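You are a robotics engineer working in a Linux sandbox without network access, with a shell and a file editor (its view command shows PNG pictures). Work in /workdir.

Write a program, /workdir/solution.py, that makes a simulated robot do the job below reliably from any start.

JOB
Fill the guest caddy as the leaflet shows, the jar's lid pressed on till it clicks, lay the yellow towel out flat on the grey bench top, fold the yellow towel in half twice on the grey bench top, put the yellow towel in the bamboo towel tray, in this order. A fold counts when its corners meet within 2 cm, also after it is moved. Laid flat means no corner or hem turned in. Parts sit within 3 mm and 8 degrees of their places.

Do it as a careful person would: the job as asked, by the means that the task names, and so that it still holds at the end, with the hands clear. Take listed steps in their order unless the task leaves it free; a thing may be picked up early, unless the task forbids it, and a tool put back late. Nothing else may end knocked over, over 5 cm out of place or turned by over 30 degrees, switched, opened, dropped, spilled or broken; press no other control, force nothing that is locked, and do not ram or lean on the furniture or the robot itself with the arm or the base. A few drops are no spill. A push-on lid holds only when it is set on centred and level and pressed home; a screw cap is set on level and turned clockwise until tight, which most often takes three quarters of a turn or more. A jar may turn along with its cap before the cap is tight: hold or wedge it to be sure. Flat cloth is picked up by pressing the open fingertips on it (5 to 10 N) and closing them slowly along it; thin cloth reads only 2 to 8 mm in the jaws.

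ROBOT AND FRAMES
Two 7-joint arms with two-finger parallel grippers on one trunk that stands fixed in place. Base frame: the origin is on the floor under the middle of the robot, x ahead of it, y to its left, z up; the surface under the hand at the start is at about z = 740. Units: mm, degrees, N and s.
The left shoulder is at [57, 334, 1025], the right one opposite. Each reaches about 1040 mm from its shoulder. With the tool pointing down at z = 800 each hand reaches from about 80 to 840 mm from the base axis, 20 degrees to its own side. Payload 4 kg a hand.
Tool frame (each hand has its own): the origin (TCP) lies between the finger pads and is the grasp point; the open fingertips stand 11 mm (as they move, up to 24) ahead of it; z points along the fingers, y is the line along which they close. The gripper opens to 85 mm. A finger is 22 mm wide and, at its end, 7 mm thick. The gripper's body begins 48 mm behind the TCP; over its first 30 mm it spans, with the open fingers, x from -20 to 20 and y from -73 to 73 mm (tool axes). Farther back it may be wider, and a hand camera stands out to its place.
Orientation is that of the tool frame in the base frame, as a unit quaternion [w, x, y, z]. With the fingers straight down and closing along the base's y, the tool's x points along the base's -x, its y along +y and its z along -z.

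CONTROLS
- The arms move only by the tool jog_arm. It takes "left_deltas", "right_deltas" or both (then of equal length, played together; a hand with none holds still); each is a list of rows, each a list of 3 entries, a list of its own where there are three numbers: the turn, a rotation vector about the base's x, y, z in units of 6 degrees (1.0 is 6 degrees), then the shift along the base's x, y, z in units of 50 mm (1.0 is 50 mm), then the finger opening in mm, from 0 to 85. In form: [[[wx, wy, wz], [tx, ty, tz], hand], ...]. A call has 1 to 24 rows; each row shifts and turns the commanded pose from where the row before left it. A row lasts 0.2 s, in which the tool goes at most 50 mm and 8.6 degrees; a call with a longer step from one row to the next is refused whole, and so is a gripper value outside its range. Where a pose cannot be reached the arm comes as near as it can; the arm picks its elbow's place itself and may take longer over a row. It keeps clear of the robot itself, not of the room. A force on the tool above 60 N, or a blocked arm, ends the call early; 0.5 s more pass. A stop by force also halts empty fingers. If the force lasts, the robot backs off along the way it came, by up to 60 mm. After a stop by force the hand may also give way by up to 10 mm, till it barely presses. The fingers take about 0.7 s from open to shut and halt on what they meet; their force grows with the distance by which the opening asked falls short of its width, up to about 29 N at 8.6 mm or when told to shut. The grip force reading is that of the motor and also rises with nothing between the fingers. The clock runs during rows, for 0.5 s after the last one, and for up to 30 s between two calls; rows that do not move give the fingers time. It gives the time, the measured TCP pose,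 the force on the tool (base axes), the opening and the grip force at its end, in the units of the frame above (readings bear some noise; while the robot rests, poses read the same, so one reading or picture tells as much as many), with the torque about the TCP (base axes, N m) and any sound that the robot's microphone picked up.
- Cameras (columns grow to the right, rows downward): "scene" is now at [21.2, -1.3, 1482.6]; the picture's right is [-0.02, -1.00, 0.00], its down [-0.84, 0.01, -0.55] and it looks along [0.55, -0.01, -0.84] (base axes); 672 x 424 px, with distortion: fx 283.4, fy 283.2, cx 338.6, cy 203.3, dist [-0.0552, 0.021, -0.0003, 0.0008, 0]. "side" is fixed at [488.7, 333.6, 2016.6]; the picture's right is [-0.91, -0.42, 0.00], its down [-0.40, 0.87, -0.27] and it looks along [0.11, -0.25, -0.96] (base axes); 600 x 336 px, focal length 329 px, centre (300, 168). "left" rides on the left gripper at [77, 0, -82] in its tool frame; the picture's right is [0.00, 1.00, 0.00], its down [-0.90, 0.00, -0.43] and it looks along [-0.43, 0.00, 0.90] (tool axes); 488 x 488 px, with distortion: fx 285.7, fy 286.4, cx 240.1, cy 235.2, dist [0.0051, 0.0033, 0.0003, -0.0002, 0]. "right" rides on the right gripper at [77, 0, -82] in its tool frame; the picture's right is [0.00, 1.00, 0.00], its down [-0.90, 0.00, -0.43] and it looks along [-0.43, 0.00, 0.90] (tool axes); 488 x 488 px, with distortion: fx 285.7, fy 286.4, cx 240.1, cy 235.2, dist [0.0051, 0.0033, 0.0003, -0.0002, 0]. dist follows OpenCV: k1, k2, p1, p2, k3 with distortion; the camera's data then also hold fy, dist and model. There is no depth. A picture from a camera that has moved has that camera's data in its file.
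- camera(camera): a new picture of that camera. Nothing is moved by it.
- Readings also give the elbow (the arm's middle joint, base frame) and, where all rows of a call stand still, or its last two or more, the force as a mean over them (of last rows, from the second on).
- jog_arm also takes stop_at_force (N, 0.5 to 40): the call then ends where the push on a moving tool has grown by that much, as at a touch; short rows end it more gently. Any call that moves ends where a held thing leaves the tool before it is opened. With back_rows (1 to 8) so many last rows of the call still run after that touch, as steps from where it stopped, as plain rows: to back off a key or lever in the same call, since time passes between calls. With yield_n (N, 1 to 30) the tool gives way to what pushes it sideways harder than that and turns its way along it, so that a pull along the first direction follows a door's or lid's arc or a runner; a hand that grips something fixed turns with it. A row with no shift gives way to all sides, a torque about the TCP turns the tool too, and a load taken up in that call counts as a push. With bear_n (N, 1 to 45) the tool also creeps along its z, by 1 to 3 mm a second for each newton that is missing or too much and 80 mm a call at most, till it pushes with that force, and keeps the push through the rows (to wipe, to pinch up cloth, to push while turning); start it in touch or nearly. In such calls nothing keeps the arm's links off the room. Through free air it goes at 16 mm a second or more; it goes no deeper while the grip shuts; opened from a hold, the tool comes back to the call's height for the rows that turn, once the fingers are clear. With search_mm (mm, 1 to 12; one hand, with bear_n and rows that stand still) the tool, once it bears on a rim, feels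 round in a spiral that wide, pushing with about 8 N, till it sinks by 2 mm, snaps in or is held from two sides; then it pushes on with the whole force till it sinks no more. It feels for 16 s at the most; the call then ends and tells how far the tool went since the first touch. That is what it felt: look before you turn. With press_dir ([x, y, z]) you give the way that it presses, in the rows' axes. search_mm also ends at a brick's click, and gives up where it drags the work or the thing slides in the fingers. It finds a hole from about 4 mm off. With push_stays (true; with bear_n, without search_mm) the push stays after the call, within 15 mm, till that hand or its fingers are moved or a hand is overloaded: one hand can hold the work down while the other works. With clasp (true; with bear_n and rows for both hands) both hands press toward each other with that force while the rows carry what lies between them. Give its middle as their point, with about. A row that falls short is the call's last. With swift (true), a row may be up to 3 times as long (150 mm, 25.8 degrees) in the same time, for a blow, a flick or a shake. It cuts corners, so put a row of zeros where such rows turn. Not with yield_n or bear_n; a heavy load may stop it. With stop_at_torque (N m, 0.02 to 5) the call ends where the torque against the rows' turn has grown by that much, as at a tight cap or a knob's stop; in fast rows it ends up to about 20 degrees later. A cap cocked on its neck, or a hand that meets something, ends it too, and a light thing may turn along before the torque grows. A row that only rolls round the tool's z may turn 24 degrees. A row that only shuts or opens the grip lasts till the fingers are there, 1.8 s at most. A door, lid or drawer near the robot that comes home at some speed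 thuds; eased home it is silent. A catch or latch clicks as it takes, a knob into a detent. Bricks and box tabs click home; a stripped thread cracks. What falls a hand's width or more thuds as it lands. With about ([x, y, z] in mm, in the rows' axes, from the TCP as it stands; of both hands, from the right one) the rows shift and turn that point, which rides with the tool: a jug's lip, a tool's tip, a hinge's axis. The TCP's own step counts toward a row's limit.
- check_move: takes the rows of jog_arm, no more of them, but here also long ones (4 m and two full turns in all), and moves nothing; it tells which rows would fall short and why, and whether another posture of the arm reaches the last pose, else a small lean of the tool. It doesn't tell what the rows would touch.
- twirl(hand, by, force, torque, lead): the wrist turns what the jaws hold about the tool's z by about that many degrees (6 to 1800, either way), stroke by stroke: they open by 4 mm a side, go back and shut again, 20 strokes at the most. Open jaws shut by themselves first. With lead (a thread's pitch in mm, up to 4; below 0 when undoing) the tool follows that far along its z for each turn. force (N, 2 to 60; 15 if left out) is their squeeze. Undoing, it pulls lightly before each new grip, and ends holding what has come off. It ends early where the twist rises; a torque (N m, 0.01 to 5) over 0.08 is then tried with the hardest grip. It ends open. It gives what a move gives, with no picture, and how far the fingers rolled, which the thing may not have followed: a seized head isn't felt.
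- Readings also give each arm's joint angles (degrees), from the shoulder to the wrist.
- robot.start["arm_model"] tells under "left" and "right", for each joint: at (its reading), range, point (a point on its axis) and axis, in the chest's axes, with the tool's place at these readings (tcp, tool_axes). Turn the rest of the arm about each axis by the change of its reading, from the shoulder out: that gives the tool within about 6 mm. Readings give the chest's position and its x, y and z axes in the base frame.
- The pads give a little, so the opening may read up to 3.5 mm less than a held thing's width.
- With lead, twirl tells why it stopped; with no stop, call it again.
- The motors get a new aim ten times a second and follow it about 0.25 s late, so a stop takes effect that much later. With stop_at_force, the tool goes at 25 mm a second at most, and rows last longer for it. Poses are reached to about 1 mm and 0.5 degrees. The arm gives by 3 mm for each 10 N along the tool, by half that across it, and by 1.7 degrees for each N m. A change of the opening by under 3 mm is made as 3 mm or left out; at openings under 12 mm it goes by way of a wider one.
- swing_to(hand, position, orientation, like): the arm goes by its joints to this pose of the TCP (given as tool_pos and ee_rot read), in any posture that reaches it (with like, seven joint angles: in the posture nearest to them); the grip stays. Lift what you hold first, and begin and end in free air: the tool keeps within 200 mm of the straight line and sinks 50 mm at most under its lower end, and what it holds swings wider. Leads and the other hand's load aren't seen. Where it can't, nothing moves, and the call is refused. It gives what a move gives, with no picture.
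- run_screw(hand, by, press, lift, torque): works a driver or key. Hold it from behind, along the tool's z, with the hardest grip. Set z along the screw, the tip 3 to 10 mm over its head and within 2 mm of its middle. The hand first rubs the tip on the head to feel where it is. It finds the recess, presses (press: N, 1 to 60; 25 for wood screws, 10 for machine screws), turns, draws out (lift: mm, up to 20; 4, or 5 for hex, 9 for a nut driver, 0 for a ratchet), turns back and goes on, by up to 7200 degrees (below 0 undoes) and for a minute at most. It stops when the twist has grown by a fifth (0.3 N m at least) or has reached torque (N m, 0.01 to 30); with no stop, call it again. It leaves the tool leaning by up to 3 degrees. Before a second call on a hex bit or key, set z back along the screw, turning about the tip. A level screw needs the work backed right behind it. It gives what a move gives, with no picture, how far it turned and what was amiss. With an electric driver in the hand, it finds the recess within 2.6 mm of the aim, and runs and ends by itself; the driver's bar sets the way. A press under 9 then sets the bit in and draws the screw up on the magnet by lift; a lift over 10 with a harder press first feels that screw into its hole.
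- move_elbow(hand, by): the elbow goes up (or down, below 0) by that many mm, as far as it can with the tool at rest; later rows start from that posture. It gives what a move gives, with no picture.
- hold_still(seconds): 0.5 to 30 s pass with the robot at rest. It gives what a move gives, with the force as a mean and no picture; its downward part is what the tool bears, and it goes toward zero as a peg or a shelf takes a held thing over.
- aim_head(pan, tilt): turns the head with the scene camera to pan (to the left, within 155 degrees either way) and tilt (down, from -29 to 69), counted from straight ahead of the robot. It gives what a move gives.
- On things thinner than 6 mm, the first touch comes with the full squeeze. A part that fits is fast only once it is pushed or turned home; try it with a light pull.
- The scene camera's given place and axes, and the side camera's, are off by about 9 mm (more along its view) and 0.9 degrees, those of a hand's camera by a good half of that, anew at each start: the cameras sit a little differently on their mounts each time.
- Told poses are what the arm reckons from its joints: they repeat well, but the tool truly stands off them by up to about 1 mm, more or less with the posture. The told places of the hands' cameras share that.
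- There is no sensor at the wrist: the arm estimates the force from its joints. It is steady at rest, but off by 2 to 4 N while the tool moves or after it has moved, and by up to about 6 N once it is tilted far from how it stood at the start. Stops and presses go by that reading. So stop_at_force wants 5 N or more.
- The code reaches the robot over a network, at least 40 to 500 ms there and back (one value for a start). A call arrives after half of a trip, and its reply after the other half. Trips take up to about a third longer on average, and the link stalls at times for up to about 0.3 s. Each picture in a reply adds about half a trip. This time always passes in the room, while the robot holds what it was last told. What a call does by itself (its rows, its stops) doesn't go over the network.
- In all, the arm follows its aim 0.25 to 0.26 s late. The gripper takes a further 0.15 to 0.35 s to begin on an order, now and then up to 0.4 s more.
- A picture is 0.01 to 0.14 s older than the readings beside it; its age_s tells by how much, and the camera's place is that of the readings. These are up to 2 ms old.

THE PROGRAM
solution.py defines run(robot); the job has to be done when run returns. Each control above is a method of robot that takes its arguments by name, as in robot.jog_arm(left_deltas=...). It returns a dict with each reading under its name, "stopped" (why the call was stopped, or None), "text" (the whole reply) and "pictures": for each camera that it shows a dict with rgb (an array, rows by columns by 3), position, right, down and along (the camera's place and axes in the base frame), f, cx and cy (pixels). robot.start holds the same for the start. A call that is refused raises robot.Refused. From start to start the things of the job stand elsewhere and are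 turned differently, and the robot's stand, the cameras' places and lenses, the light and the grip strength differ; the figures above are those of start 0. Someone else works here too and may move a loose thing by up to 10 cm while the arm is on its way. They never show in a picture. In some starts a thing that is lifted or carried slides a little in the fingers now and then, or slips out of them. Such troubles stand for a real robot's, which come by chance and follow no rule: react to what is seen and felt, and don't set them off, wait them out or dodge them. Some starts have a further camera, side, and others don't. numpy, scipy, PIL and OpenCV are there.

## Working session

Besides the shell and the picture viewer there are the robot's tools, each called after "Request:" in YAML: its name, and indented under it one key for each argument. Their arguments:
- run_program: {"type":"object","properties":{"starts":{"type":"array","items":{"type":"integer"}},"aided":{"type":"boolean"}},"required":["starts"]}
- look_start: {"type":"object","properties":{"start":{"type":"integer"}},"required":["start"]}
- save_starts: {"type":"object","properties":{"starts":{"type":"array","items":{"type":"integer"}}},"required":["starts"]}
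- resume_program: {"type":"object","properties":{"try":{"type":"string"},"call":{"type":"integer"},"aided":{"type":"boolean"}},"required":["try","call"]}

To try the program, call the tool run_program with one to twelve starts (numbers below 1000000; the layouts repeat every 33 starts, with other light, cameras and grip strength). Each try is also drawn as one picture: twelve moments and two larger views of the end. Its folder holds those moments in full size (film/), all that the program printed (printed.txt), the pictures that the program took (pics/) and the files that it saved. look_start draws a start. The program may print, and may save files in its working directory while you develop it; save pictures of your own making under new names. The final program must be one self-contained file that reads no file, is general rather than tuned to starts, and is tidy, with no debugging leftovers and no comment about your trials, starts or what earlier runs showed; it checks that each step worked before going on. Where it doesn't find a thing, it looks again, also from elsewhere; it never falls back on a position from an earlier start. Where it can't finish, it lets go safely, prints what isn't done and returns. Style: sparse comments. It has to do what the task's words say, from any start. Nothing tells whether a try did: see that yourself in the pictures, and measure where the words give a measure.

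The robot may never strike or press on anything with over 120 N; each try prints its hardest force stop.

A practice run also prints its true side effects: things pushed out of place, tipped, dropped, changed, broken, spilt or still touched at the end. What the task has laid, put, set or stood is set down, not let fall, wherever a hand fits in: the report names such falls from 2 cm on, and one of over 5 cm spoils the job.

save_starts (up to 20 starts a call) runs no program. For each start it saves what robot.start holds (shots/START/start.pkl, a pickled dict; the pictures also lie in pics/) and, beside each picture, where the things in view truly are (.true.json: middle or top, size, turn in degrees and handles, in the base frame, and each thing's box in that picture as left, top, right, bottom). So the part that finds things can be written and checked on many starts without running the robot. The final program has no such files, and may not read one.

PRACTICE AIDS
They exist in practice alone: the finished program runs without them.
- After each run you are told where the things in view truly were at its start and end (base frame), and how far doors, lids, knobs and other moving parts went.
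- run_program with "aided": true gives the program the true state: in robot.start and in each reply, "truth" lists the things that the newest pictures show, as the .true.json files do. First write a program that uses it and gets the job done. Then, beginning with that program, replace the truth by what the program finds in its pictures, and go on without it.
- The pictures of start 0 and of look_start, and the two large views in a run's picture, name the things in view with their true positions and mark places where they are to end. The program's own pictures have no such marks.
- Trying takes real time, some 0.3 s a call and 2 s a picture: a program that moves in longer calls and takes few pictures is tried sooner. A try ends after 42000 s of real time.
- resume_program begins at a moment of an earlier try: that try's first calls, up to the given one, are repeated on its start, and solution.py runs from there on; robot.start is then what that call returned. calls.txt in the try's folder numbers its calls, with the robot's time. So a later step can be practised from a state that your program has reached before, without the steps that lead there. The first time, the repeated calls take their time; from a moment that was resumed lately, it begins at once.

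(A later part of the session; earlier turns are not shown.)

```bash
cd /workdir; ls; ls dev; wc -l dev/*.py; cat dev/p10_core.py
```

```text
dev
pics
runs
shots
solution.py
start0
v
base0.py
build.sh
cal0.npy
cal1.npy
dev_common.py
exp.py
fake3.py
fake8.py
g.sh
geo0.py
kin0.py
lg.sh
mock.py
mockall.sh
mont.py
off.py
old_p50.py
ov.py
p10_core.py
p20_vision.py
p25_bench.py
p30_parts.py
p35_caddy.py
p40_outline.py
p50_towel.py
strip.py
t1.py
t10.py
t11.py
t12.py
t2.py
t3.py
t4.py
t5.py
t6.py
t7.py
t8.py
t9.py
x1.py
x2.py
x3.py
x4.py
x5.py
x6.py
x7.py
x8.py
xlib.py
    33 dev/base0.py
    62 dev/dev_common.py
    44 dev/exp.py
     5 dev/fake3.py
    18 dev/fake8.py
    39 dev/geo0.py
    26 dev/kin0.py
    39 dev/mock.py
    14 dev/mont.py
    48 dev/off.py
   190 dev/old_p50.py
    10 dev/ov.py
   472 dev/p10_core.py
   142 dev/p20_vision.py
    20 dev/p25_bench.py
   228 dev/p30_parts.py
   285 dev/p35_caddy.py
    88 dev/p40_outline.py
   141 dev/p50_towel.py
     9 dev/strip.py
    35 dev/t1.py
    13 dev/t10.py
    37 dev/t11.py
    14 dev/t12.py
    35 dev/t2.py
    21 dev/t3.py
    22 dev/t4.py
    21 dev/t5.py
     6 dev/t6.py
    34 dev/t7.py
     9 dev/t8.py
    30 dev/t9.py
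    19 dev/x1.py
    11 dev/x2.py
    26 dev/x3.py
    31 dev/x4.py
    24 dev/x5.py
    20 dev/x6.py
    21 dev/x7.py
    16 dev/x8.py
    59 dev/xlib.py
  2417 total
"""Fills the guest caddy, then lays out, folds and puts away the yellow towel.

Lengths are in mm and angles in degrees, in the base frame unless a name says otherwise.
"""
import copy
import functools
import itertools
from collections import namedtuple

import cv2
import numpy as np
from scipy.ndimage import gaussian_filter1d, maximum_filter1d, minimum_filter1d
from scipy.optimize import least_squares
from scipy.spatial.transform import Rotation

X, Y, Z = np.eye(3)
DOWN = np.diag([-1.0, 1.0, -1.0])
BENCH_WIDTH, BENCH_DEPTH = 1140.0, 780.0
CAMERA_AT = np.array([77.0, 0.0, -82.0])
CAMERA_TILT = 25.5
JOINT_STEP = 10.0
TOOL_BALLS = np.array([[0, 0, -260, 48], [0, 0, -210, 46], [0, 0, -165, 46], [0, 0, -120, 42], [0, 30, -70, 36],
                       [0, -30, -70, 36], [0, 22, -20, 22], [0, -22, -20, 22], [0, 14, 10, 15], [0, -14, 10, 15],
                       [82, 0, -93, 32], [52, 24, -180, 28], [52, -24, -180, 28]], float)


class Trouble(Exception):
    """A step did not work out."""


# ---------------------------------------------------------------- geometry

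def vec(*parts):
    return np.hstack(parts).astype(float)


def norm(v):
    return float(np.linalg.norm(v))


def unit(v):
    return np.asarray(v, float) / max(norm(v), 1e-9)


def turn(axis, degrees):
    return cv2.Rodrigues(np.asarray(axis, float) * np.radians(degrees))[0]


def rotvec(R):
    return Rotation.from_matrix(R).as_rotvec(degrees=True)


def heading(v):
    return float(np.degrees(np.arctan2(v[1], v[0])))


def toward(degrees):
    return turn(Z, degrees) @ X


def wrap(degrees, period=360.0):
    return (degrees + period / 2) % period - period / 2


def orthonormal(M):
    u, _, v = np.linalg.svd(M)
    return u @ v


def facing(yaw, pitch=0.0):
    """Tool axes with the camera behind a hand that faces yaw; pitch swings the fingers forward."""
    return turn(Z, yaw) @ turn(Y, -pitch) @ DOWN


def tip_ahead(opening):
    return float(np.interp(opening, [0, 20, 40, 60, 85], [24, 24, 22.5, 19, 11]))


class Pose(namedtuple("Pose", "p R")):
    def __matmul__(self, other):
        return Pose(self.p + self.R @ other.p, self.R @ other.R)

    def inverse(self):
        return Pose(-self.R.T @ self.p, self.R.T)

    def apply(self, points):
        return np.asarray(points, float) @ self.R.T + self.p

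    def shifted(self, by):
        return Pose(self.p + by, self.R)

    def at_height(self, z):
        return Pose(vec(self.p[:2], z), self.R)

    def blend(self, other, t):
        return Pose(self.p + t * (other.p - self.p), turn(rotvec(other.R @ self.R.T), t) @ self.R)

    def steps_to(self, other, step, angle):
        return max(norm(other.p - self.p) / step, norm(rotvec(other.R @ self.R.T)) / angle)

    @property
    def yaw(self):
        return heading(self.R[:, 0])


def standing(x, y, z, yaw=0.0):
    return Pose(vec(x, y, z), turn(Z, yaw))


# ---------------------------------------------------------------- arms

class Chain:
    """Kinematics of one arm."""

    def __init__(self, model, chest):
        self.limits = np.array(model["range"], float)
        self.at = np.array(model["at"], float)
        self.points = np.array(model["point"], float) + chest
        self.axes = np.array([unit(a) for a in model["axis"]])
        self.tool = Pose(vec(model["tcp"]) + chest, orthonormal(np.array(model["tool_axes"]).T))
        self.upright, points, axes = self.forward(np.zeros(7))
        self.signs = np.sign(axes.sum(1))
        self.shoulder = vec(points[0, :2], points[1, 2])
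        self.lengths = np.diff(vec(points[1::2, 2], self.upright.p[2]))

    def forward(self, q):
        R, t, points, axes = np.eye(3), np.zeros(3), [], []
        for point, axis, angle in zip(self.points, self.axes, q - self.at):
            points.append(R @ point + t)
            axes.append(R @ axis)
            R = R @ turn(axis, angle)
            t = points[-1] - R @ point
        return Pose(t, R) @ self.tool, np.array(points), np.array(axes)

    def settle(self, q, goal, rounds):
        """Least joint motion onto a pose, as the arm's own controller makes it."""
        for _ in range(rounds):
            pose, points, axes = self.forward(q)
            error = np.concatenate([goal.p - pose.p, 300 * cv2.Rodrigues(goal.R @ pose.R.T)[0].ravel()])
            if norm(error) < 1:
                break
            J = np.vstack([np.cross(axes, pose.p - points).T, 300 * axes.T])
            q = q + np.degrees(J.T @ np.linalg.solve(J @ J.T + 50 * np.eye(6), error))
        return q, norm(error)

    def follow(self, q, poses):
        """Joint angles along straight moves through the poses, or None if out of reach."""
        track, here = [q], self.forward(q)[0]
        for goal in poses:
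            count = int(here.steps_to(goal, 40, 10)) + 1
            for i in range(count):
                q, error = self.settle(q, here.blend(goal, (i + 1) / count), 5)
                if error > 3:
                    return None
                track.append(q)
            here = goal
        return track

    def stations(self, q, poses):
        """Joint angles at each of the poses in turn."""
        return [q := self.follow(q, [pose])[-1] for pose in poses]

    def postures(self, goal):
        """Joint angles that reach a pose, for several places of the elbow."""
        upper, fore, hand = self.lengths
        wrist = goal.p - hand * goal.R[:, 2] - self.shoulder
        span = norm(wrist)
        if not 240 < span < upper + fore - 0.5:
            return
        along = wrist / span
        up = unit(Z - along * along[2])
        foot = (upper ** 2 - fore ** 2 + span ** 2) / (2 * span)
        for swivel in range(-75, 76, 15):
            elbow = along * foot + turn(along, swivel) @ up * np.sqrt(upper ** 2 - foot ** 2)
            u, f = unit(elbow), unit(wrist - elbow)
            bend = np.degrees(np.arccos(np.clip(u @ f, -1, 1)))
            x = unit(f - u * (u @ f))
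            shoulder = np.column_stack([x, np.cross(u, x), u])
            rest = (shoulder @ turn(Y, bend)).T @ goal.R @ self.upright.R.T
            for a, b in itertools.product(self.twists(shoulder), self.twists(rest)):
                q = wrap(vec(a, bend, b) * self.signs)
                if self.margin(q) > 0 and abs(q[0]) < 120 and abs(q[2]) < 130:
                    q, error = self.settle(q, goal, 8)
                    if error < 3:
                        yield q

    @staticmethod
    def twists(R):
        a = vec(heading(R[:2, 2]), np.degrees(np.arccos(np.clip(R[2, 2], -1, 1))), heading((-R[2, 0], R[2, 1])))
        return a, a * [1, -1, 1] + [180, 0, 180]

    def margin(self, q):
        return min((q - self.limits[:, 0]).min(), (self.limits[:, 1] - q).min())

    def body(self, q):
        """Balls (x, y, z, radius) that stand for the arm and its gripper."""
        pose, points, _ = self.forward(q)
        links = np.vstack([np.linspace(self.shoulder, points[3], 7)[:-1], np.linspace(points[3], points[5], 6)])
        return np.vstack([np.c_[links, np.full(12, 48.0)], np.c_[pose.apply(TOOL_BALLS[:, :3]), TOOL_BALLS[:, 3]]])


def apart(a, b):
    return float((np.linalg.norm(a[:, None, :3] - b[:, :3], axis=2) - a[:, 3:] - b[:, 3]).min())


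class Hand:
    """One arm and its gripper."""

    def __init__(self, rig, name):
        self.rig, self.name = rig, name
        self.side = 1 if name == "left" else -1
        self.chain = Chain(rig.state["arm_model"][name], vec(rig.state["chest position"]))
        self.grip = 85.0 if self.opening > 80 else 0.0
        self.mount, self.grey = np.zeros(6), None

    def reading(self, key):
        return self.rig.state[f"{self.name}_{key}"]

    @property
    def pose(self):
        w, x, y, z = self.reading("ee_rot")
        return Pose(vec(self.reading("tool_pos")), Rotation.from_quat([x, y, z, w]).as_matrix())

    @property
    def joints(self):
        return vec(self.reading("joint angles"))

    @property
    def opening(self):
        return self.reading("opening")

    @property
    def force(self):
        return vec(self.reading("contact_force"))

    def awkwardness(self, q):
        bench = self.rig.bench
        pose, points, _ = self.chain.forward(q)
        elbow, wrist = points[3], points[5]
        gap = min(*bench.room([elbow, wrist, *pose.apply([[0, 0, -150], CAMERA_AT])]) - [50, 46, 42, 25],
                  min(elbow[2], wrist[2]) - bench.z - 100)
        return (max(0, 40 - gap) ** 2 / 120 + max(0, 14 - self.chain.margin(q)) ** 2 / 12
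                + max(0, 210 - norm(elbow[:2])) / 10 + max(0, 130 - self.side * elbow[1]) / 40
                + max(0, 10 - abs(q[1])) / 10)

    def strain(self, track):
        """How awkward a run of postures is, not counting a way out of the first; from 10 on it is not safe."""
        if track is None:
            return np.inf
        costs = [self.awkwardness(q) for q in track]
        while len(costs) > 1 and costs[1] < costs[0] + 0.05:
            del costs[0]
        jump = np.abs(np.diff(track, axis=0)).max() if len(track) > 1 else 0
        return max(costs) + max(0, jump - 22) / 3

    def eased(self, pose, axis=None):
        """The pose, leant about the fingertips just enough to be well within reach."""
        upper, fore, hand = self.chain.lengths
        tips = pose.apply([0, 0, 24])
        axis = unit(np.cross(tips - self.chain.shoulder, Z)) if axis is None else axis
        for lean in sorted(range(-60, 80, 2), key=abs):
            R = turn(axis, lean) @ pose.R
            wrist = tips - (hand + 24) * R[:, 2] - self.chain.shoulder
            span = norm(wrist)
            if 290 < span < 708:
                inner = np.degrees(np.arccos((span ** 2 + fore ** 2 - upper ** 2) / (2 * span * fore)))
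                forearm = turn(unit(np.cross(Z, wrist)), inner) @ unit(wrist)
                if forearm @ R[:, 2] > np.cos(np.radians(103)):
                    return Pose(tips - 24 * R[:, 2], R)
        return pose

    def clear(self, track):
        """Whether a run of postures keeps away from the other arm as it stands."""
        other = self.rig.other(self)
        there = other.chain.body(other.joints)
        gaps = [apart(self.chain.body(q), there) for q in track]
        return min(gaps) > min(12, gaps[0] - 2)

    def ways(self, poses, limit=10.0):
        """Strain and first joint angles of the ways through the poses, best first."""
        found = []
        for q in self.chain.postures(poses[0]):
            if (q[5] > -25 or self.joints[5] < 0) and self.awkwardness(q) < limit:
                strain = max(self.awkwardness(q), self.strain(self.chain.follow(q, poses[1:])))
                if strain < limit:
                    found.append((strain, q))
        return sorted(found, key=lambda way: way[0] + norm(way[1] - self.joints) / 400)

    def can_swing(self, a, b):
        track = [a + (b - a) * t for t in np.linspace(0, 1, int(np.abs(b - a).max() / 10) + 2)]
        places = np.array([self.chain.forward(q)[0].p for q in track])
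        line = np.linspace(places[0], places[-1], len(places))
        return (self.strain(track) < 10 and self.clear(track) and (places - line)[:, 2].min() > -20
                and np.linalg.norm(places - line, axis=1).max() < 70)

    def swing(self, goal, q):
        x, y, z, w = Rotation.from_matrix(goal.R).as_quat()
        self.rig.call("swing_to", hand=self.name, position=goal.p.tolist(), orientation=[w, x, y, z], like=q.tolist())
        if self.rig.stopped:
            raise Trouble(self.rig.stopped)

    def swing_route(self, a, b, depth=3):
        """Postures that keep a swing from a to b near the straight line."""
        if self.can_swing(a, b):
            return [b]
        if depth == 0:
            return None
        middle = (a + b) / 2
        place = (self.chain.forward(a)[0].p + self.chain.forward(b)[0].p) / 2
        middle, error = self.chain.settle(middle, Pose(place, self.chain.forward(middle)[0].R), 12)
        if error > 3:
            return None
        first, second = self.swing_route(a, middle, depth - 1), self.swing_route(middle, b, depth - 1)
        return first and second and first + second

    def route(self, goal, then=(), heed=True):
        """Strain, arrival posture and swings (none for a straight move) of the best way to a pose."""
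        track = self.chain.follow(self.joints, [goal])
        best = np.inf, None, []
        if track is not None and (not heed or self.clear(track)):
            best = max(self.strain(track), self.strain(self.chain.follow(track[-1], then))), track[-1], []
        for strain, q in self.ways([goal, *then], min(10, best[0] - 1.5)) if best[0] > 2 else ():
            swings = self.swing_route(self.joints, q) if heed else [q]
            if swings:
                return strain + 1.5, q, swings
        return best

    def travel(self, goal, then=(), grip=None):
        """Goes through free air to a pose, in a posture that also suits the poses after it."""
        strain, _, swings = self.route(goal, then)
        if strain >= 10:
            raise Trouble(f"the {self.name} hand has no safe way to {goal.p.round()}")
        for q in swings:
            self.swing(goal if q is swings[-1] else self.chain.forward(q)[0], q)
        if not swings:
            self.move(goal, grip=grip)
        elif grip is not None:
            self.set_grip(grip)

    def move(self, *poses, grip=None, **options):
        if grip is not None:
            self.grip = float(grip)
        self.rig.move({self: poses}, **options)

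    def shift(self, by, **options):
        self.move(self.pose.shifted(by), **options)

    def home_in(self, goal, within=0.45, tries=5):
        for _ in range(tries):
            if norm((self.pose.p - goal.p)[:2]) < within and self.pose.steps_to(goal, 1.5, 0.5) < 1:
                return
            self.move(goal)

        if opening != self.grip:
            self.grip = float(opening)
            self.stay(1)

    def stay(self, rows, **options):
        self.rig.play({self: [(self.pose, self.grip)] * rows}, **options)

    def look(self):
        view = View(self.rig.picture(self.name), self)
        if self.grey is None:
            self.grey = view.grey(self.rig.bench)
        return view

    def look_at(self, target, yaw, pitch, distance):
        """Takes a picture with a point in the middle of the part that the fingers leave free."""
        for aside, more in itertools.product((0, -25, 25, -50, 50), (0, 12, -12, 24)):
            R = facing(yaw + aside, pitch + more)
            pose = Pose(target - R @ (CAMERA_AT + distance * turn(Y, -10) @ Z), R)
            if self.route(pose)[0] < 5:
                self.travel(pose, grip=85)
                return self.look()
        raise Trouble(f"the {self.name} hand cannot look at {target.round()}")


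class Rig:
    """The robot, with its newest readings."""

    def __init__(self, robot):
        self.robot = robot
        self.state = dict(robot.start)
        self.stopped, self.text = None, ""
        self.bench = None
        self.hands = self.left, self.right = Hand(self, "left"), Hand(self, "right")

    def call(self, control, **arguments):
        try:
            reply = getattr(self.robot, control)(**arguments)
        except self.robot.Refused as refusal:
            raise Trouble(f"{control} was refused: {refusal}") from refusal
        self.state.update(reply)
        self.stopped, self.text = reply.get("stopped"), reply.get("text", "")
        return reply

    def picture(self, camera):
        return self.call("camera", camera=camera)["pictures"][camera]

    def wait(self, seconds):
        self.call("hold_still", seconds=seconds)

    def other(self, hand):
        return self.left if hand is self.right else self.right

    def play(self, tracks, **options):
        """Plays a list of (pose, opening) for each hand, one entry to a row."""
        rows = {}
        for hand, track in tracks.items():
            before = [hand.pose] + [pose for pose, _ in track]
            rows[f"{hand.name}_deltas"] = [
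                [(rotvec(b.R @ a.R.T) / 6).tolist(), ((b.p - a.p) / 50).tolist(), float(np.clip(opening, 0, 85))]
                for a, (b, opening) in zip(before, track)]
            hand.grip = float(track[-1][1])
        for first in range(0, len(track), 24):
            self.call("jog_arm", **{key: value[first:first + 24] for key, value in rows.items()}, **options)
            if self.stopped:
                break

    def move(self, paths, step=40.0, angle=8.0, may_stop=False, **options):
        """Moves the hands together, in straight lines through equally many poses."""
        paths = {hand: [hand.pose, *path] for hand, path in paths.items()}
        legs = [max(path[i].steps_to(path[i + 1], step, angle) for path in paths.values())
                for i in range(len(next(iter(paths.values()))) - 1)]
        marks = np.cumsum([0, *np.maximum(legs, 1e-6)])

        def pose_at(hand, time):
            t = np.interp(time, marks, np.arange(len(marks)))
            i = min(int(t), len(legs) - 1)
            return paths[hand][i].blend(paths[hand][i + 1], t - i)

        # Rows that ask for fast joints make the arm throw its elbow outward, so they are shortened.
        times = np.linspace(0, marks[-1], int(np.ceil(marks[-1])) + 1)
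        effort = np.ones(len(times) - 1)
        for hand in paths:
            track = [hand.joints]
            for time in times[1:]:
                track.append(hand.chain.settle(track[-1], pose_at(hand, time), 5)[0])
            effort = np.maximum(effort, np.abs(np.diff(track, axis=0)).max(1) / JOINT_STEP)
        spent = np.cumsum([0, *np.minimum(effort, 4)])
        times = np.interp(np.linspace(0, spent[-1], int(np.ceil(spent[-1] - 1e-6)) + 1)[1:], spent, times)
        self.play({hand: [(pose_at(hand, time), hand.grip) for time in times] for hand in paths}, **options)
        if self.stopped and not may_stop and "stop_at_force" not in options:
            raise Trouble(self.stopped)
        for hand, path in paths.items():
            if not self.stopped and "bear_n" not in options and hand.pose.steps_to(path[-1], 15, 6) > 1:
                raise Trouble(f"the {hand.name} hand fell short of {path[-1].p.round()}")


class Bench:
    """The bench top, which has walls at its sides and back."""

    def __init__(self, front, left, z):
        self.front, self.left, self.z = front, left, z

    @property
    def right(self):
        return self.left - BENCH_WIDTH

    @property
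    def middle(self):
        return self.left - BENCH_WIDTH / 2

    def at(self, x, y, height=0.0):
        return vec(self.front + x, self.middle + y, self.z + height)

    def room(self, points):
        """How far points are from the walls, and from whatever leans on the back one."""
        x, y, z = np.transpose(points)
        back = self.front + np.minimum(BENCH_DEPTH, 585 + 0.7 * (z - self.z))
        return np.minimum(BENCH_WIDTH / 2 - abs(y - self.middle), back - x)
```

```bash
cd /workdir; cat dev/p20_vision.py dev/p25_bench.py
```

```text
# ---------------------------------------------------------------- pictures

def block(x, y, z):
    return np.array(list(itertools.product(x, y, z)), float)


def gripper_blocks(opening, knuckle_width=20):
    """Corners of convex parts that enclose the gripper, in the tool frame."""
    half, tip = opening / 2, tip_ahead(opening)
    parts = [block((-21, 21), (-45, 45), (-80, -46)), block((-38, 38), (-45, 45), (-150, -80))]
    for s in (-1, 1):
        knuckle = block((-knuckle_width, knuckle_width), (s * half, s * (half + 27)), (tip - 52, tip - 40))
        parts.append(np.vstack([block((-11, 11), (s * half, s * (half + 8)), (tip,)),
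                                block((-11, 11), (s * half, s * (half + 14)), (tip - 40,))]))
        parts.append(np.vstack([knuckle, block((-20, 20), (s * 10, s * (62 + half / 4)), (-80,))]))
    return parts


class View:
    """A picture and the geometry of its camera."""

    def __init__(self, picture, hand=None):
        self.rgb = picture["rgb"].astype(np.float32)
        self.told = Pose(vec(picture["position"]),
                         orthonormal(np.array([picture["right"], picture["down"], picture["along"]]).T))
        self.focal = vec(picture["f"], picture.get("fy", picture["f"]))
        self.centre = vec(picture["cx"], picture["cy"])
        self.dist = vec(picture.get("dist", np.zeros(5)))
        self.hand = hand
        self.free = np.ones(self.rgb.shape[:2], np.uint8)
        if hand:
            self.tool = hand.pose
            for part in gripper_blocks(hand.opening):
                self.hide(self.tool.apply(part), 14)

    def camera(self, mount=None):
        if self.hand is None:
            return self.told
        mount = self.hand.mount if mount is None else mount
        return self.told @ Pose(mount[:3], turn(mount[3:], 1))

    def project(self, points, mount=None):
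        eye = self.camera(mount)
        local = (np.asarray(points, float) - eye.p) @ eye.R
        x, y = np.moveaxis(np.clip(local[..., :2] / np.maximum(local[..., 2:], 5), -2.5, 2.5), -1, 0)
        k1, k2, p1, p2, _ = self.dist
        r = x * x + y * y
        gain = 1 + k1 * r + k2 * r * r
        bent = [x * gain + 2 * p1 * x * y + p2 * (r + 2 * x * x), y * gain + p1 * (r + 2 * y * y) + 2 * p2 * x * y]
        return np.stack(bent, -1) * self.focal + self.centre

    def locate(self, pixels, z):
        """Where the rays through the pixels meet a level plane."""
        eye = self.camera()
        flat = cv2.undistortPoints((np.reshape(pixels, (-1, 1, 2)) - self.centre) / self.focal, np.eye(3), self.dist)
        rays = np.c_[flat[:, 0], np.ones(len(flat))] @ eye.R.T
        return eye.p + rays * ((z - eye.p[2]) / np.minimum(rays[:, 2:], -1e-3))

    def hide(self, points, margin=2):
        hull = cv2.convexHull(self.project(points).round().astype(np.int32))
        cv2.fillPoly(self.free, [hull], 0)
        cv2.polylines(self.free, [hull], True, 0, margin)

    def read(self, image, pixels, how=cv2.INTER_LINEAR):
        pixels = np.asarray(pixels, np.float32)
        return cv2.remap(image, pixels.reshape(len(pixels), -1, 2), None, how).reshape(pixels.shape[:-1] + image.shape[2:])

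    def shows(self, pixels):
        inside = ((pixels > 3) & (pixels < np.array(self.free.shape[::-1]) - 4)).all(-1)
        return inside & (self.read(self.free, pixels, cv2.INTER_NEAREST) > 0)

    def grey(self, bench):
        """The colour in which this picture shows the bench top."""
        grid = Grid(bench.front + 30, bench.front + 580, bench.right + 30, bench.left - 30, 10)
        pixels = self.project(grid.points(bench.z))
        colours = self.read(self.rgb, pixels)[self.shows(pixels)]
        dull = colours[(np.ptp(colours, axis=1) < 0.25 * colours.max(1)) & (colours.max(1) > 50)]
        return np.median(dull if len(dull) > 20 else self.rgb.reshape(-1, 3), axis=0) + 1

    def chroma(self):
        """Hue and saturation as a point in the plane, with the bench's grey at its origin."""
        hue, saturation, _ = cv2.split(cv2.cvtColor(cv2.blur(self.rgb, (3, 3)) / self.hand.grey, cv2.COLOR_RGB2HSV))
        return np.dstack(cv2.polarToCart(saturation, hue, angleInDegrees=True))

    def edge_distances(self):
        """For each of 8 directions, how many pixels away the nearest edge runs that way."""
        smooth = cv2.GaussianBlur(self.rgb, (0, 0), 0.8)
        dx, dy = cv2.Sobel(smooth, -1, 1, 0), cv2.Sobel(smooth, -1, 0, 1)
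        channel = (dx ** 2 + dy ** 2).argmax(2)[..., None]
        dx, dy = (np.take_along_axis(d, channel, 2)[..., 0] for d in (dx, dy))
        edges = cv2.Canny(dx.astype(np.int16), dy.astype(np.int16), 12, 24, L2gradient=True) > 0
        direction = np.degrees(np.arctan2(dy, dx)) + 90
        return np.array([cv2.distanceTransform((~edges | (np.abs(wrap(direction - 22.5 * i, 180)) > 24)).astype(np.uint8),
                                               cv2.DIST_L2, 3) for i in range(8)])

    def edge_match(self, pixels, tangents, slack):
        """How well edges run through the pixels, give or take slack times the tangents' length."""
        direction = np.round(np.arctan2(tangents[..., 1], tangents[..., 0]) * 8 / np.pi).astype(int) % 8
        column, row = np.moveaxis(np.clip(pixels + 0.5, 0, np.array(self.free.shape[::-1]) - 1).astype(int), -1, 0)
        tolerance = 1 + 0.7 * slack * np.median(np.linalg.norm(tangents[0], axis=-1))
        return 1 / (1 + (self.edge_distances[direction, row, column] / tolerance) ** 2)

    def trace(self, pose, contour, mount=None):
        """A contour's pixels and normals, and which of them are in sight."""
        pixels = self.project(pose.apply(contour[:, :3]), mount)
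        normals = (self.project(pose.apply(contour[:, :3] + contour[:, 3:]), mount) - pixels) @ [[0, -1], [1, 0]]
        return pixels, normals / (np.linalg.norm(normals, axis=1, keepdims=True) + 1e-9), self.shows(pixels[None])[0]

    def nearest_edges(self, pixels, normals, reach):
        """The strongest edge within reach along each normal, and whether there is one."""
        steps = np.arange(-reach - 0.75, reach + 0.76, 0.25)
        probes = pixels[:, None] + steps[:, None] * normals[:, None]
        profile = sum(self.read(self.rgb, probes + side * normals[:, None, ::-1] * [1, -1], cv2.INTER_CUBIC) for side in (-1, 0, 1))
        slope = np.linalg.norm(profile[:, 4:] - profile[:, :-4], axis=2) / 3
        before, here, after = slope[:, :-2], slope[:, 1:-1], slope[:, 2:]
        peaks = here * ((here >= before) & (here >= after)) / (1 + (steps[3:-3] / reach) ** 2)
        at = np.arange(len(pixels)), peaks.argmax(1)
        between = 0.125 * (before[at] - after[at]) / np.minimum(before[at] - 2 * here[at] + after[at], -1e-6)
        return pixels + normals * (steps[3:-3][at[1]] + between)[:, None], peaks[at] > 3

    def plan(self, grid, z):
        """The picture laid out on a level plane, and where it is valid."""
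        pixels = self.project(grid.points(z))
        return self.read(self.rgb, pixels), self.shows(pixels)


class Grid:
    """Cells of a plan view; rows run along x and columns along y."""

    def __init__(self, x0, x1, y0, y1, cell):
        self.origin, self.cell = vec(x0, y0), cell
        self.shape = int((x1 - x0) / cell) + 1, int((y1 - y0) / cell) + 1

    def place(self, cells):
        return self.origin + np.asarray(cells, float) * self.cell

    def points(self, z):
        return np.dstack([self.place(np.dstack(np.indices(self.shape))), np.full(self.shape, z)])


def find_bench(views, z=740.0):
    """The bench, from the shadow lines at the foot of its side walls and the drop at its front edge."""
    grid = Grid(30, 900, -900, 900, 3)
    depth, width = 160, int(BENCH_WIDTH / 3)
    sides = fronts = 0
    for view in views:
        slack = 6 if view.hand else 45
        rgb, valid = view.plan(grid, z)
        light = cv2.GaussianBlur(np.log(rgb.mean(2) + 10), (0, 0), 1.2)
        valid = cv2.erode(valid.astype(np.uint8), np.ones((15, 15)))
        lines = np.cumsum(valid * np.clip(np.minimum(np.roll(light, 7, 1), np.roll(light, -7, 1)) - light, 0, 0.2), 0)
        drops = np.cumsum(valid * np.clip(np.roll(light, -2, 0) - np.roll(light, 2, 0), -0.4, 0.4), 1)
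        lines = gaussian_filter1d(maximum_filter1d(lines[depth:] - lines[:-depth], slack // 3 + 1, 1), slack / 6 + 1, 1)
        sides += lines[:, width:] + lines[:, :-width]
        fronts += gaussian_filter1d((drops[:, width:] - drops[:, :-width])[:-depth], slack / 12 + 0.5, 0)
    column = (3 * sides + fronts).max(0).argmax()
    front, right = grid.place([fronts[:, column].argmax(), column])
    return Bench(front, right + BENCH_WIDTH, z)
```

```bash
cd /workdir; cat dev/p30_parts.py
```

```text
# ---------------------------------------------------------------- seeing rigid things

def ring(radius, z, x=0.0, y=0.0, count=48):
    angles = (np.arange(count) + 0.5) * 2 * np.pi / count
    return np.c_[x + radius * np.cos(angles), y + radius * np.sin(angles), np.full(count, z)]


def frame(half_x, half_y, corner, z, y=0.0):
    loop = ring(corner, z, count=24)
    return loop + np.sign(loop) * [half_x - corner, half_y - corner, 0] + [0, y, 0]


def lathe(*profile):
    return np.vstack([ring(radius, z) for radius, z in profile])


def cushion(half_x, half_y, height, edge):
    return np.vstack([frame(half_x - inset, half_y - inset, edge - inset + 0.01, z)
                      for a in np.radians([0, 22, 45, 68, 90]) for inset in [edge * (1 - np.cos(a))]
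                      for z in (edge * (1 - np.sin(a)), height - edge * (1 - np.sin(a)))])


def walk(loop, spacing):
    """Evenly spread points on a closed line, each with its tangent."""
    legs = np.roll(loop, -1, 0) - loop
    lengths = np.linalg.norm(legs, axis=1) + 1e-9
    ends = np.cumsum(lengths)
    marks = np.arange(spacing / 2, ends[-1], spacing)
    leg = np.searchsorted(ends, marks)
    tangents = legs[leg] / lengths[leg, None]
    return np.c_[loop[leg] + tangents * (marks - ends[leg] + lengths[leg])[:, None], tangents]


class Shape:
    """Convex solids (lower ones first), edges on top, and points that show the colour. The origin is under its foot."""

    def __init__(self, name, hue, saturation, solids, loops, paint, period=0, outlined=True):
        self.name, self.solids, self.paint, self.period, self.outlined = name, solids, paint, period, outlined
        self.hue, self.saturation = hue, saturation
        self.points = np.vstack(solids)
        self.size = self.points.max(0)
        self.reach = np.linalg.norm(self.points[:, :2], axis=1).max()
        self.spacing = max(2.5, self.reach / 22)
        self.edges = np.vstack([np.zeros((0, 6)), *[walk(loop, self.spacing) for loop in loops]])

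    def contour(self, pose, view):
        """The points and tangents, in the thing's own frame, at which a picture should show edges."""
        found = [self.edges if (view.camera().p - pose.apply(self.size * Z)) @ pose.R[:, 2] > 0 else self.edges[:0]]
        covers = []
        for solid in self.solids[::-1] if self.outlined else ():
            pixels = view.project(pose.apply(solid)).astype(np.float32)
            hull = cv2.convexHull(pixels, returnPoints=False)[:, 0]
            rim = walk(solid[hull], self.spacing)
            for cover in covers:
                rim = rim[[cv2.pointPolygonTest(cover, tuple(p), True) < -2 for p in view.project(pose.apply(rim[:, :3]))]]
            covers.append(pixels[hull])
            found.append(rim)
        return np.vstack(found)

    def likeness(self, view):
        along, across = np.moveaxis(view.chroma @ turn(Z, self.hue)[:2, :2], -1, 0)
        return np.exp(-((along - self.saturation) / (0.04 + 0.35 * self.saturation)) ** 2
                      - (across / (0.035 + 0.14 * self.saturation)) ** 2).astype(np.float32)

    def distance(self, pose, points):
        """How far points lie from the boxes or cylinders that enclose the solids."""
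        local, nearest = pose.inverse().apply(points), np.inf
        for solid in self.solids:
            low, high = solid.min(0), solid.max(0)
            out = np.maximum(low - local, local - high)
            if not self.period:
                out = np.c_[np.linalg.norm(local[:, :2], axis=1) - high[0], out[:, 2]]
            nearest = np.minimum(nearest, np.linalg.norm(np.maximum(out, 0), axis=1) + np.minimum(out.max(1), 0))
        return nearest


def bottle(colour, hue, saturation):
    return Shape(f"{colour} bottle", hue, saturation, [lathe((14.1, 1), (14.1, 58.5), (9.6, 67)), lathe((9.6, 67), (9.6, 79.7))],
                 [ring(9.6, 79.7)], np.vstack([ring(12.5, 61, count=8), ring(11, 54, count=4)]))


def cup(name, hue, saturation, radius, wall, height):
    return Shape(name, hue, saturation, [lathe((radius, 1), (radius, height))], [ring(radius, height), ring(radius - wall, height)],
                 np.vstack([ring(radius - wall / 2, height, count=10), ring(radius - wall, height - 8, count=6)]))


BOTTLES = [bottle("green", 122, 0.45), bottle("yellow", 46, 0.8), bottle("blue", 210, 0.65), bottle("pink", 349, 0.36)]
JAR = cup("jar", 155, 0.12, 24.1, 3.6, 46.3)
TUMBLER = cup("tumbler", 31, 0.1, 25, 3.3, 78.5)
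LID = Shape("lid", 32, 0.4, [lathe((23.9, 6.8), (23.9, 15.3), (22.5, 17))], [], np.vstack([ring(19, 17, count=10), ring(8, 17, count=4)]))
DISH = Shape("soap dish", 155, 0.12, [np.vstack([frame(45.8, 29.8, 7, 2), frame(46, 30, 7, 16.6)])], [frame(42, 26, 2, 17)],
             np.vstack([walk(frame(43, 27, 4, 17), 18)[:, :3]]), 180)
SOAP = Shape("soap", 275, 0.3, [cushion(35.3, 20.4, 24, 6)], [], block((-29, -10, 10, 29), (-14, 0, 14), (23,)), 180)
PARTS = [*BOTTLES, JAR, TUMBLER, LID, DISH, SOAP]

CADDY = Shape("caddy", 26.5, 0.6, [block((-85, 85), (-100, 100), (0, 14)), block((-85, 85), (-28, 100), (14, 26))],
              [frame(85, 64, 0.1, 26, 36), np.array([[-85, -28, 14], [-85, -100, 14], [85, -100, 14], [85, -28, 14.0]]),
               frame(47, 31, 0.1, 14, -60), ring(24.6, 26, -40, 8), ring(25.6, 26, 40, 8),
               *[ring(radius, 26, x, y) for x in (-60, -20, 20, 60) for radius, y in ((14.6, 70), (4.5, 92.5))]],
              np.vstack([block((-75, -25, 25, 75), (-90, -65, -40), (14,)), block((-77, 0, 77), (-15, 15, 45), (26,)),
                         block((-78, -40, 0, 40, 78), (90,), (26,))]), 360, outlined=False)
BAMBOO = Shape("towel tray", 36, 0.47, [block((-130, 130), (-105, 105), (0, 28))], [frame(130, 105, 3, 28), frame(123, 98, 2, 28)],
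               block((-118, -60, 0, 60, 118), (-92, -30, 30, 92), (20,)), 180, outlined=False)

UPRIGHT = np.array([5, 5, 0, 0, 0, 5.0])


class Sighting(namedtuple("Sighting", "pose support colour seen")):
    """A pose, with the shares of its edges that were found, of its colour, and of it that was in sight."""

    @property
    def merit(self):
        return self.support * min(1, self.colour / 0.25) * min(1, self.seen / 0.4)

    @property
    def good(self):
        return self.merit > 0.52


def solve(residuals, guess, weight):
    """Robust least squares for unknowns that each have a spread of 1 about 0."""
    for _ in range(4):
        error = residuals(guess)
        J = np.column_stack([(residuals(guess + 1e-3 * e) - error) / 1e-3 for e in np.eye(len(guess))])
        trust = weight / (1 + (error / max(0.5, 1.5 * np.median(np.abs(error)))) ** 2)
        guess = guess - np.linalg.solve(J.T * trust @ J + np.eye(len(guess)), J.T @ (trust * error) + guess)
    return guess


def fit(shape, pose, views, spread=UPRIGHT, reaches=(3, 2, 1.5), axes=np.eye(3), mount_spread=()):
    """Draws a pose onto the edges in the pictures; with mount_spread the camera's seat on the hand is fitted too."""
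    spread = vec(spread, mount_spread)
    first_mount = views[0].hand.mount

    def state(unknowns):
        change = unknowns * spread
        mount = first_mount + change[6:] if len(mount_spread) else None
        middle = pose.apply(shape.size * Z / 2)
        R = turn(axes @ change[3:6], 1)
        return Pose(middle + axes @ change[:3] + R @ (pose.p - middle), R @ pose.R), mount

    def residuals(unknowns):
        now, mount = state(unknowns)
        return np.concatenate([((view.project(now.apply(points), mount) - pixels) * normals).sum(1)
                               for view, points, pixels, normals in matches])

    unknowns = np.zeros(len(spread))
    for reach in reaches:
        now, mount = state(unknowns)
        matches, shown, total = [], 0, 0
        for view in views:
            contour = shape.contour(now, view)
            pixels, normals, visible = view.trace(now, contour, mount)
            pixels, found = view.nearest_edges(pixels, normals, reach)
            matches.append((view, *(column[found & visible] for column in (contour[:, :3], pixels, normals))))
            shown, total = shown + visible.sum(), total + len(visible)
        if sum(len(match[1]) for match in matches) < 12:
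            return Sighting(pose, 0, 0, 0)
        unknowns = solve(residuals, unknowns, 1.0)
    now, mount = state(unknowns)
    if mount is not None:
        views[0].hand.mount = mount
    colours = np.concatenate([view.read(shape.likeness(view), pixels)[view.shows(pixels)] for view in views
                              for pixels in [view.project(now.apply(shape.paint))[None]]])
    return Sighting(now, (np.abs(residuals(unknowns)) < 0.9).sum() / shown, colours.sum() / max(len(colours), 2), shown / total)


def search(shape, views, rest, centre=None, radius=np.inf):
    """The best sighting of a thing that lies like the pose rest, but for its place and yaw."""
    bench = views[0].hand.rig.bench
    period = shape.period if abs(rest.R[2, 2]) > 0.9 else 360
    likeness = [shape.likeness(view) for view in views]
    arm = np.linalg.norm(rest.apply(shape.points)[:, :2] - rest.p[:2], axis=1).max()

    def place(candidates, points):
        x, y, yaw = candidates.T[:, :, None].astype(np.float32)
        cos, sin = np.cos(yaw), np.sin(yaw)
        return np.stack([x + cos * points[:, 0] - sin * points[:, 1], y + sin * points[:, 0] + cos * points[:, 1],
                         np.broadcast_to(points[:, 2], (len(x), len(points)))], -1)

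    def pose_of(candidate):
        return standing(*candidate[:2], 0, np.degrees(candidate[2])) @ rest

    def score(candidates, contours, step):
        paint = place(candidates, rest.apply(shape.paint))
        sums = np.zeros((4, len(candidates)))
        for view, like, contour in zip(views, likeness, contours):
            pixels = view.project(paint)
            shown = view.shows(pixels)
            sums[:2] += (view.read(like, pixels) * shown).sum(1), shown.sum(1) + 1
            if len(contour):
                ends = rest.apply(np.vstack([contour[:, :3], contour[:, :3] + contour[:, 3:]]))
                pixels, ahead = np.split(view.project(place(candidates, ends)), 2, axis=1)
                shown = view.shows(pixels)
                sums[2:] += (view.edge_match(pixels, ahead - pixels, step) * shown).sum(1), shown.sum(1) + 0.15 * len(contour)
        return np.sqrt(sums[0] / sums[1]) * (0.2 + sums[2] / np.maximum(sums[3], 1))

    coarse = max(4.0, arm / 9)
    grid = Grid(bench.front, bench.front + 600, bench.right, bench.left, coarse)
    cells = grid.points(rest.apply(shape.paint)[:, 2].mean())
    tinted = sum(view.read(cv2.blur(like, (9, 9)), pixels) * view.shows(pixels)
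                 for view, like in zip(views, likeness) for pixels in [view.project(cells)]) > 0.3
    if centre is not None:
        tinted &= np.linalg.norm(cells[..., :2] - centre[:2], axis=2) < radius + arm
    tinted = cv2.dilate(tinted.astype(np.uint8), np.ones((7, 7) if arm < 60 else (1, 1))) > 0
    if centre is not None:
        tinted &= np.linalg.norm(cells[..., :2] - centre[:2], axis=2) < radius + coarse
    yaws = np.arange(0, np.radians(period) + 1e-6, 1.3 * coarse / arm)
    candidates = np.array([(*cell[:2], yaw) for cell in cells[tinted] for yaw in yaws]).reshape(-1, 3)
    if not len(candidates):
        return Sighting(rest, 0, 0, 0)
    sparse = shape.edges[::len(shape.edges) // 50 + 1] if rest.R[2, 2] > 0.9 else shape.edges[:0]
    scores = np.concatenate([score(candidates[i:i + 5000], [sparse] * len(views), coarse) for i in range(0, len(candidates), 5000)])
    moves = block((-1, 0, 1), (-1, 0, 1), (-1 / arm, 0, 1 / arm) if period else (0,))
    results = []
    for _ in range(6):
        best, step = candidates[scores.argmax()], coarse
        scores[(np.linalg.norm(candidates[:, :2] - best[:2], axis=1) < 2.1 * coarse)
               & (np.abs(wrap(candidates[:, 2] - best[2], np.radians(period or 360))) * arm < 2.8 * coarse)] = -1
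        contours = [shape.contour(pose_of(best), view) for view in views]
        while step > 0.6:
            near = score(best + step * moves, contours, step)
            best, step = best + step * moves[near.argmax()], step * 0.7
        results.append((near.max(), best))
    pose = pose_of(max(results, key=lambda result: result[0])[1])
    return fit(shape, pose, views, UPRIGHT * [1, 1, 1, 1, 1, period > 0])
```

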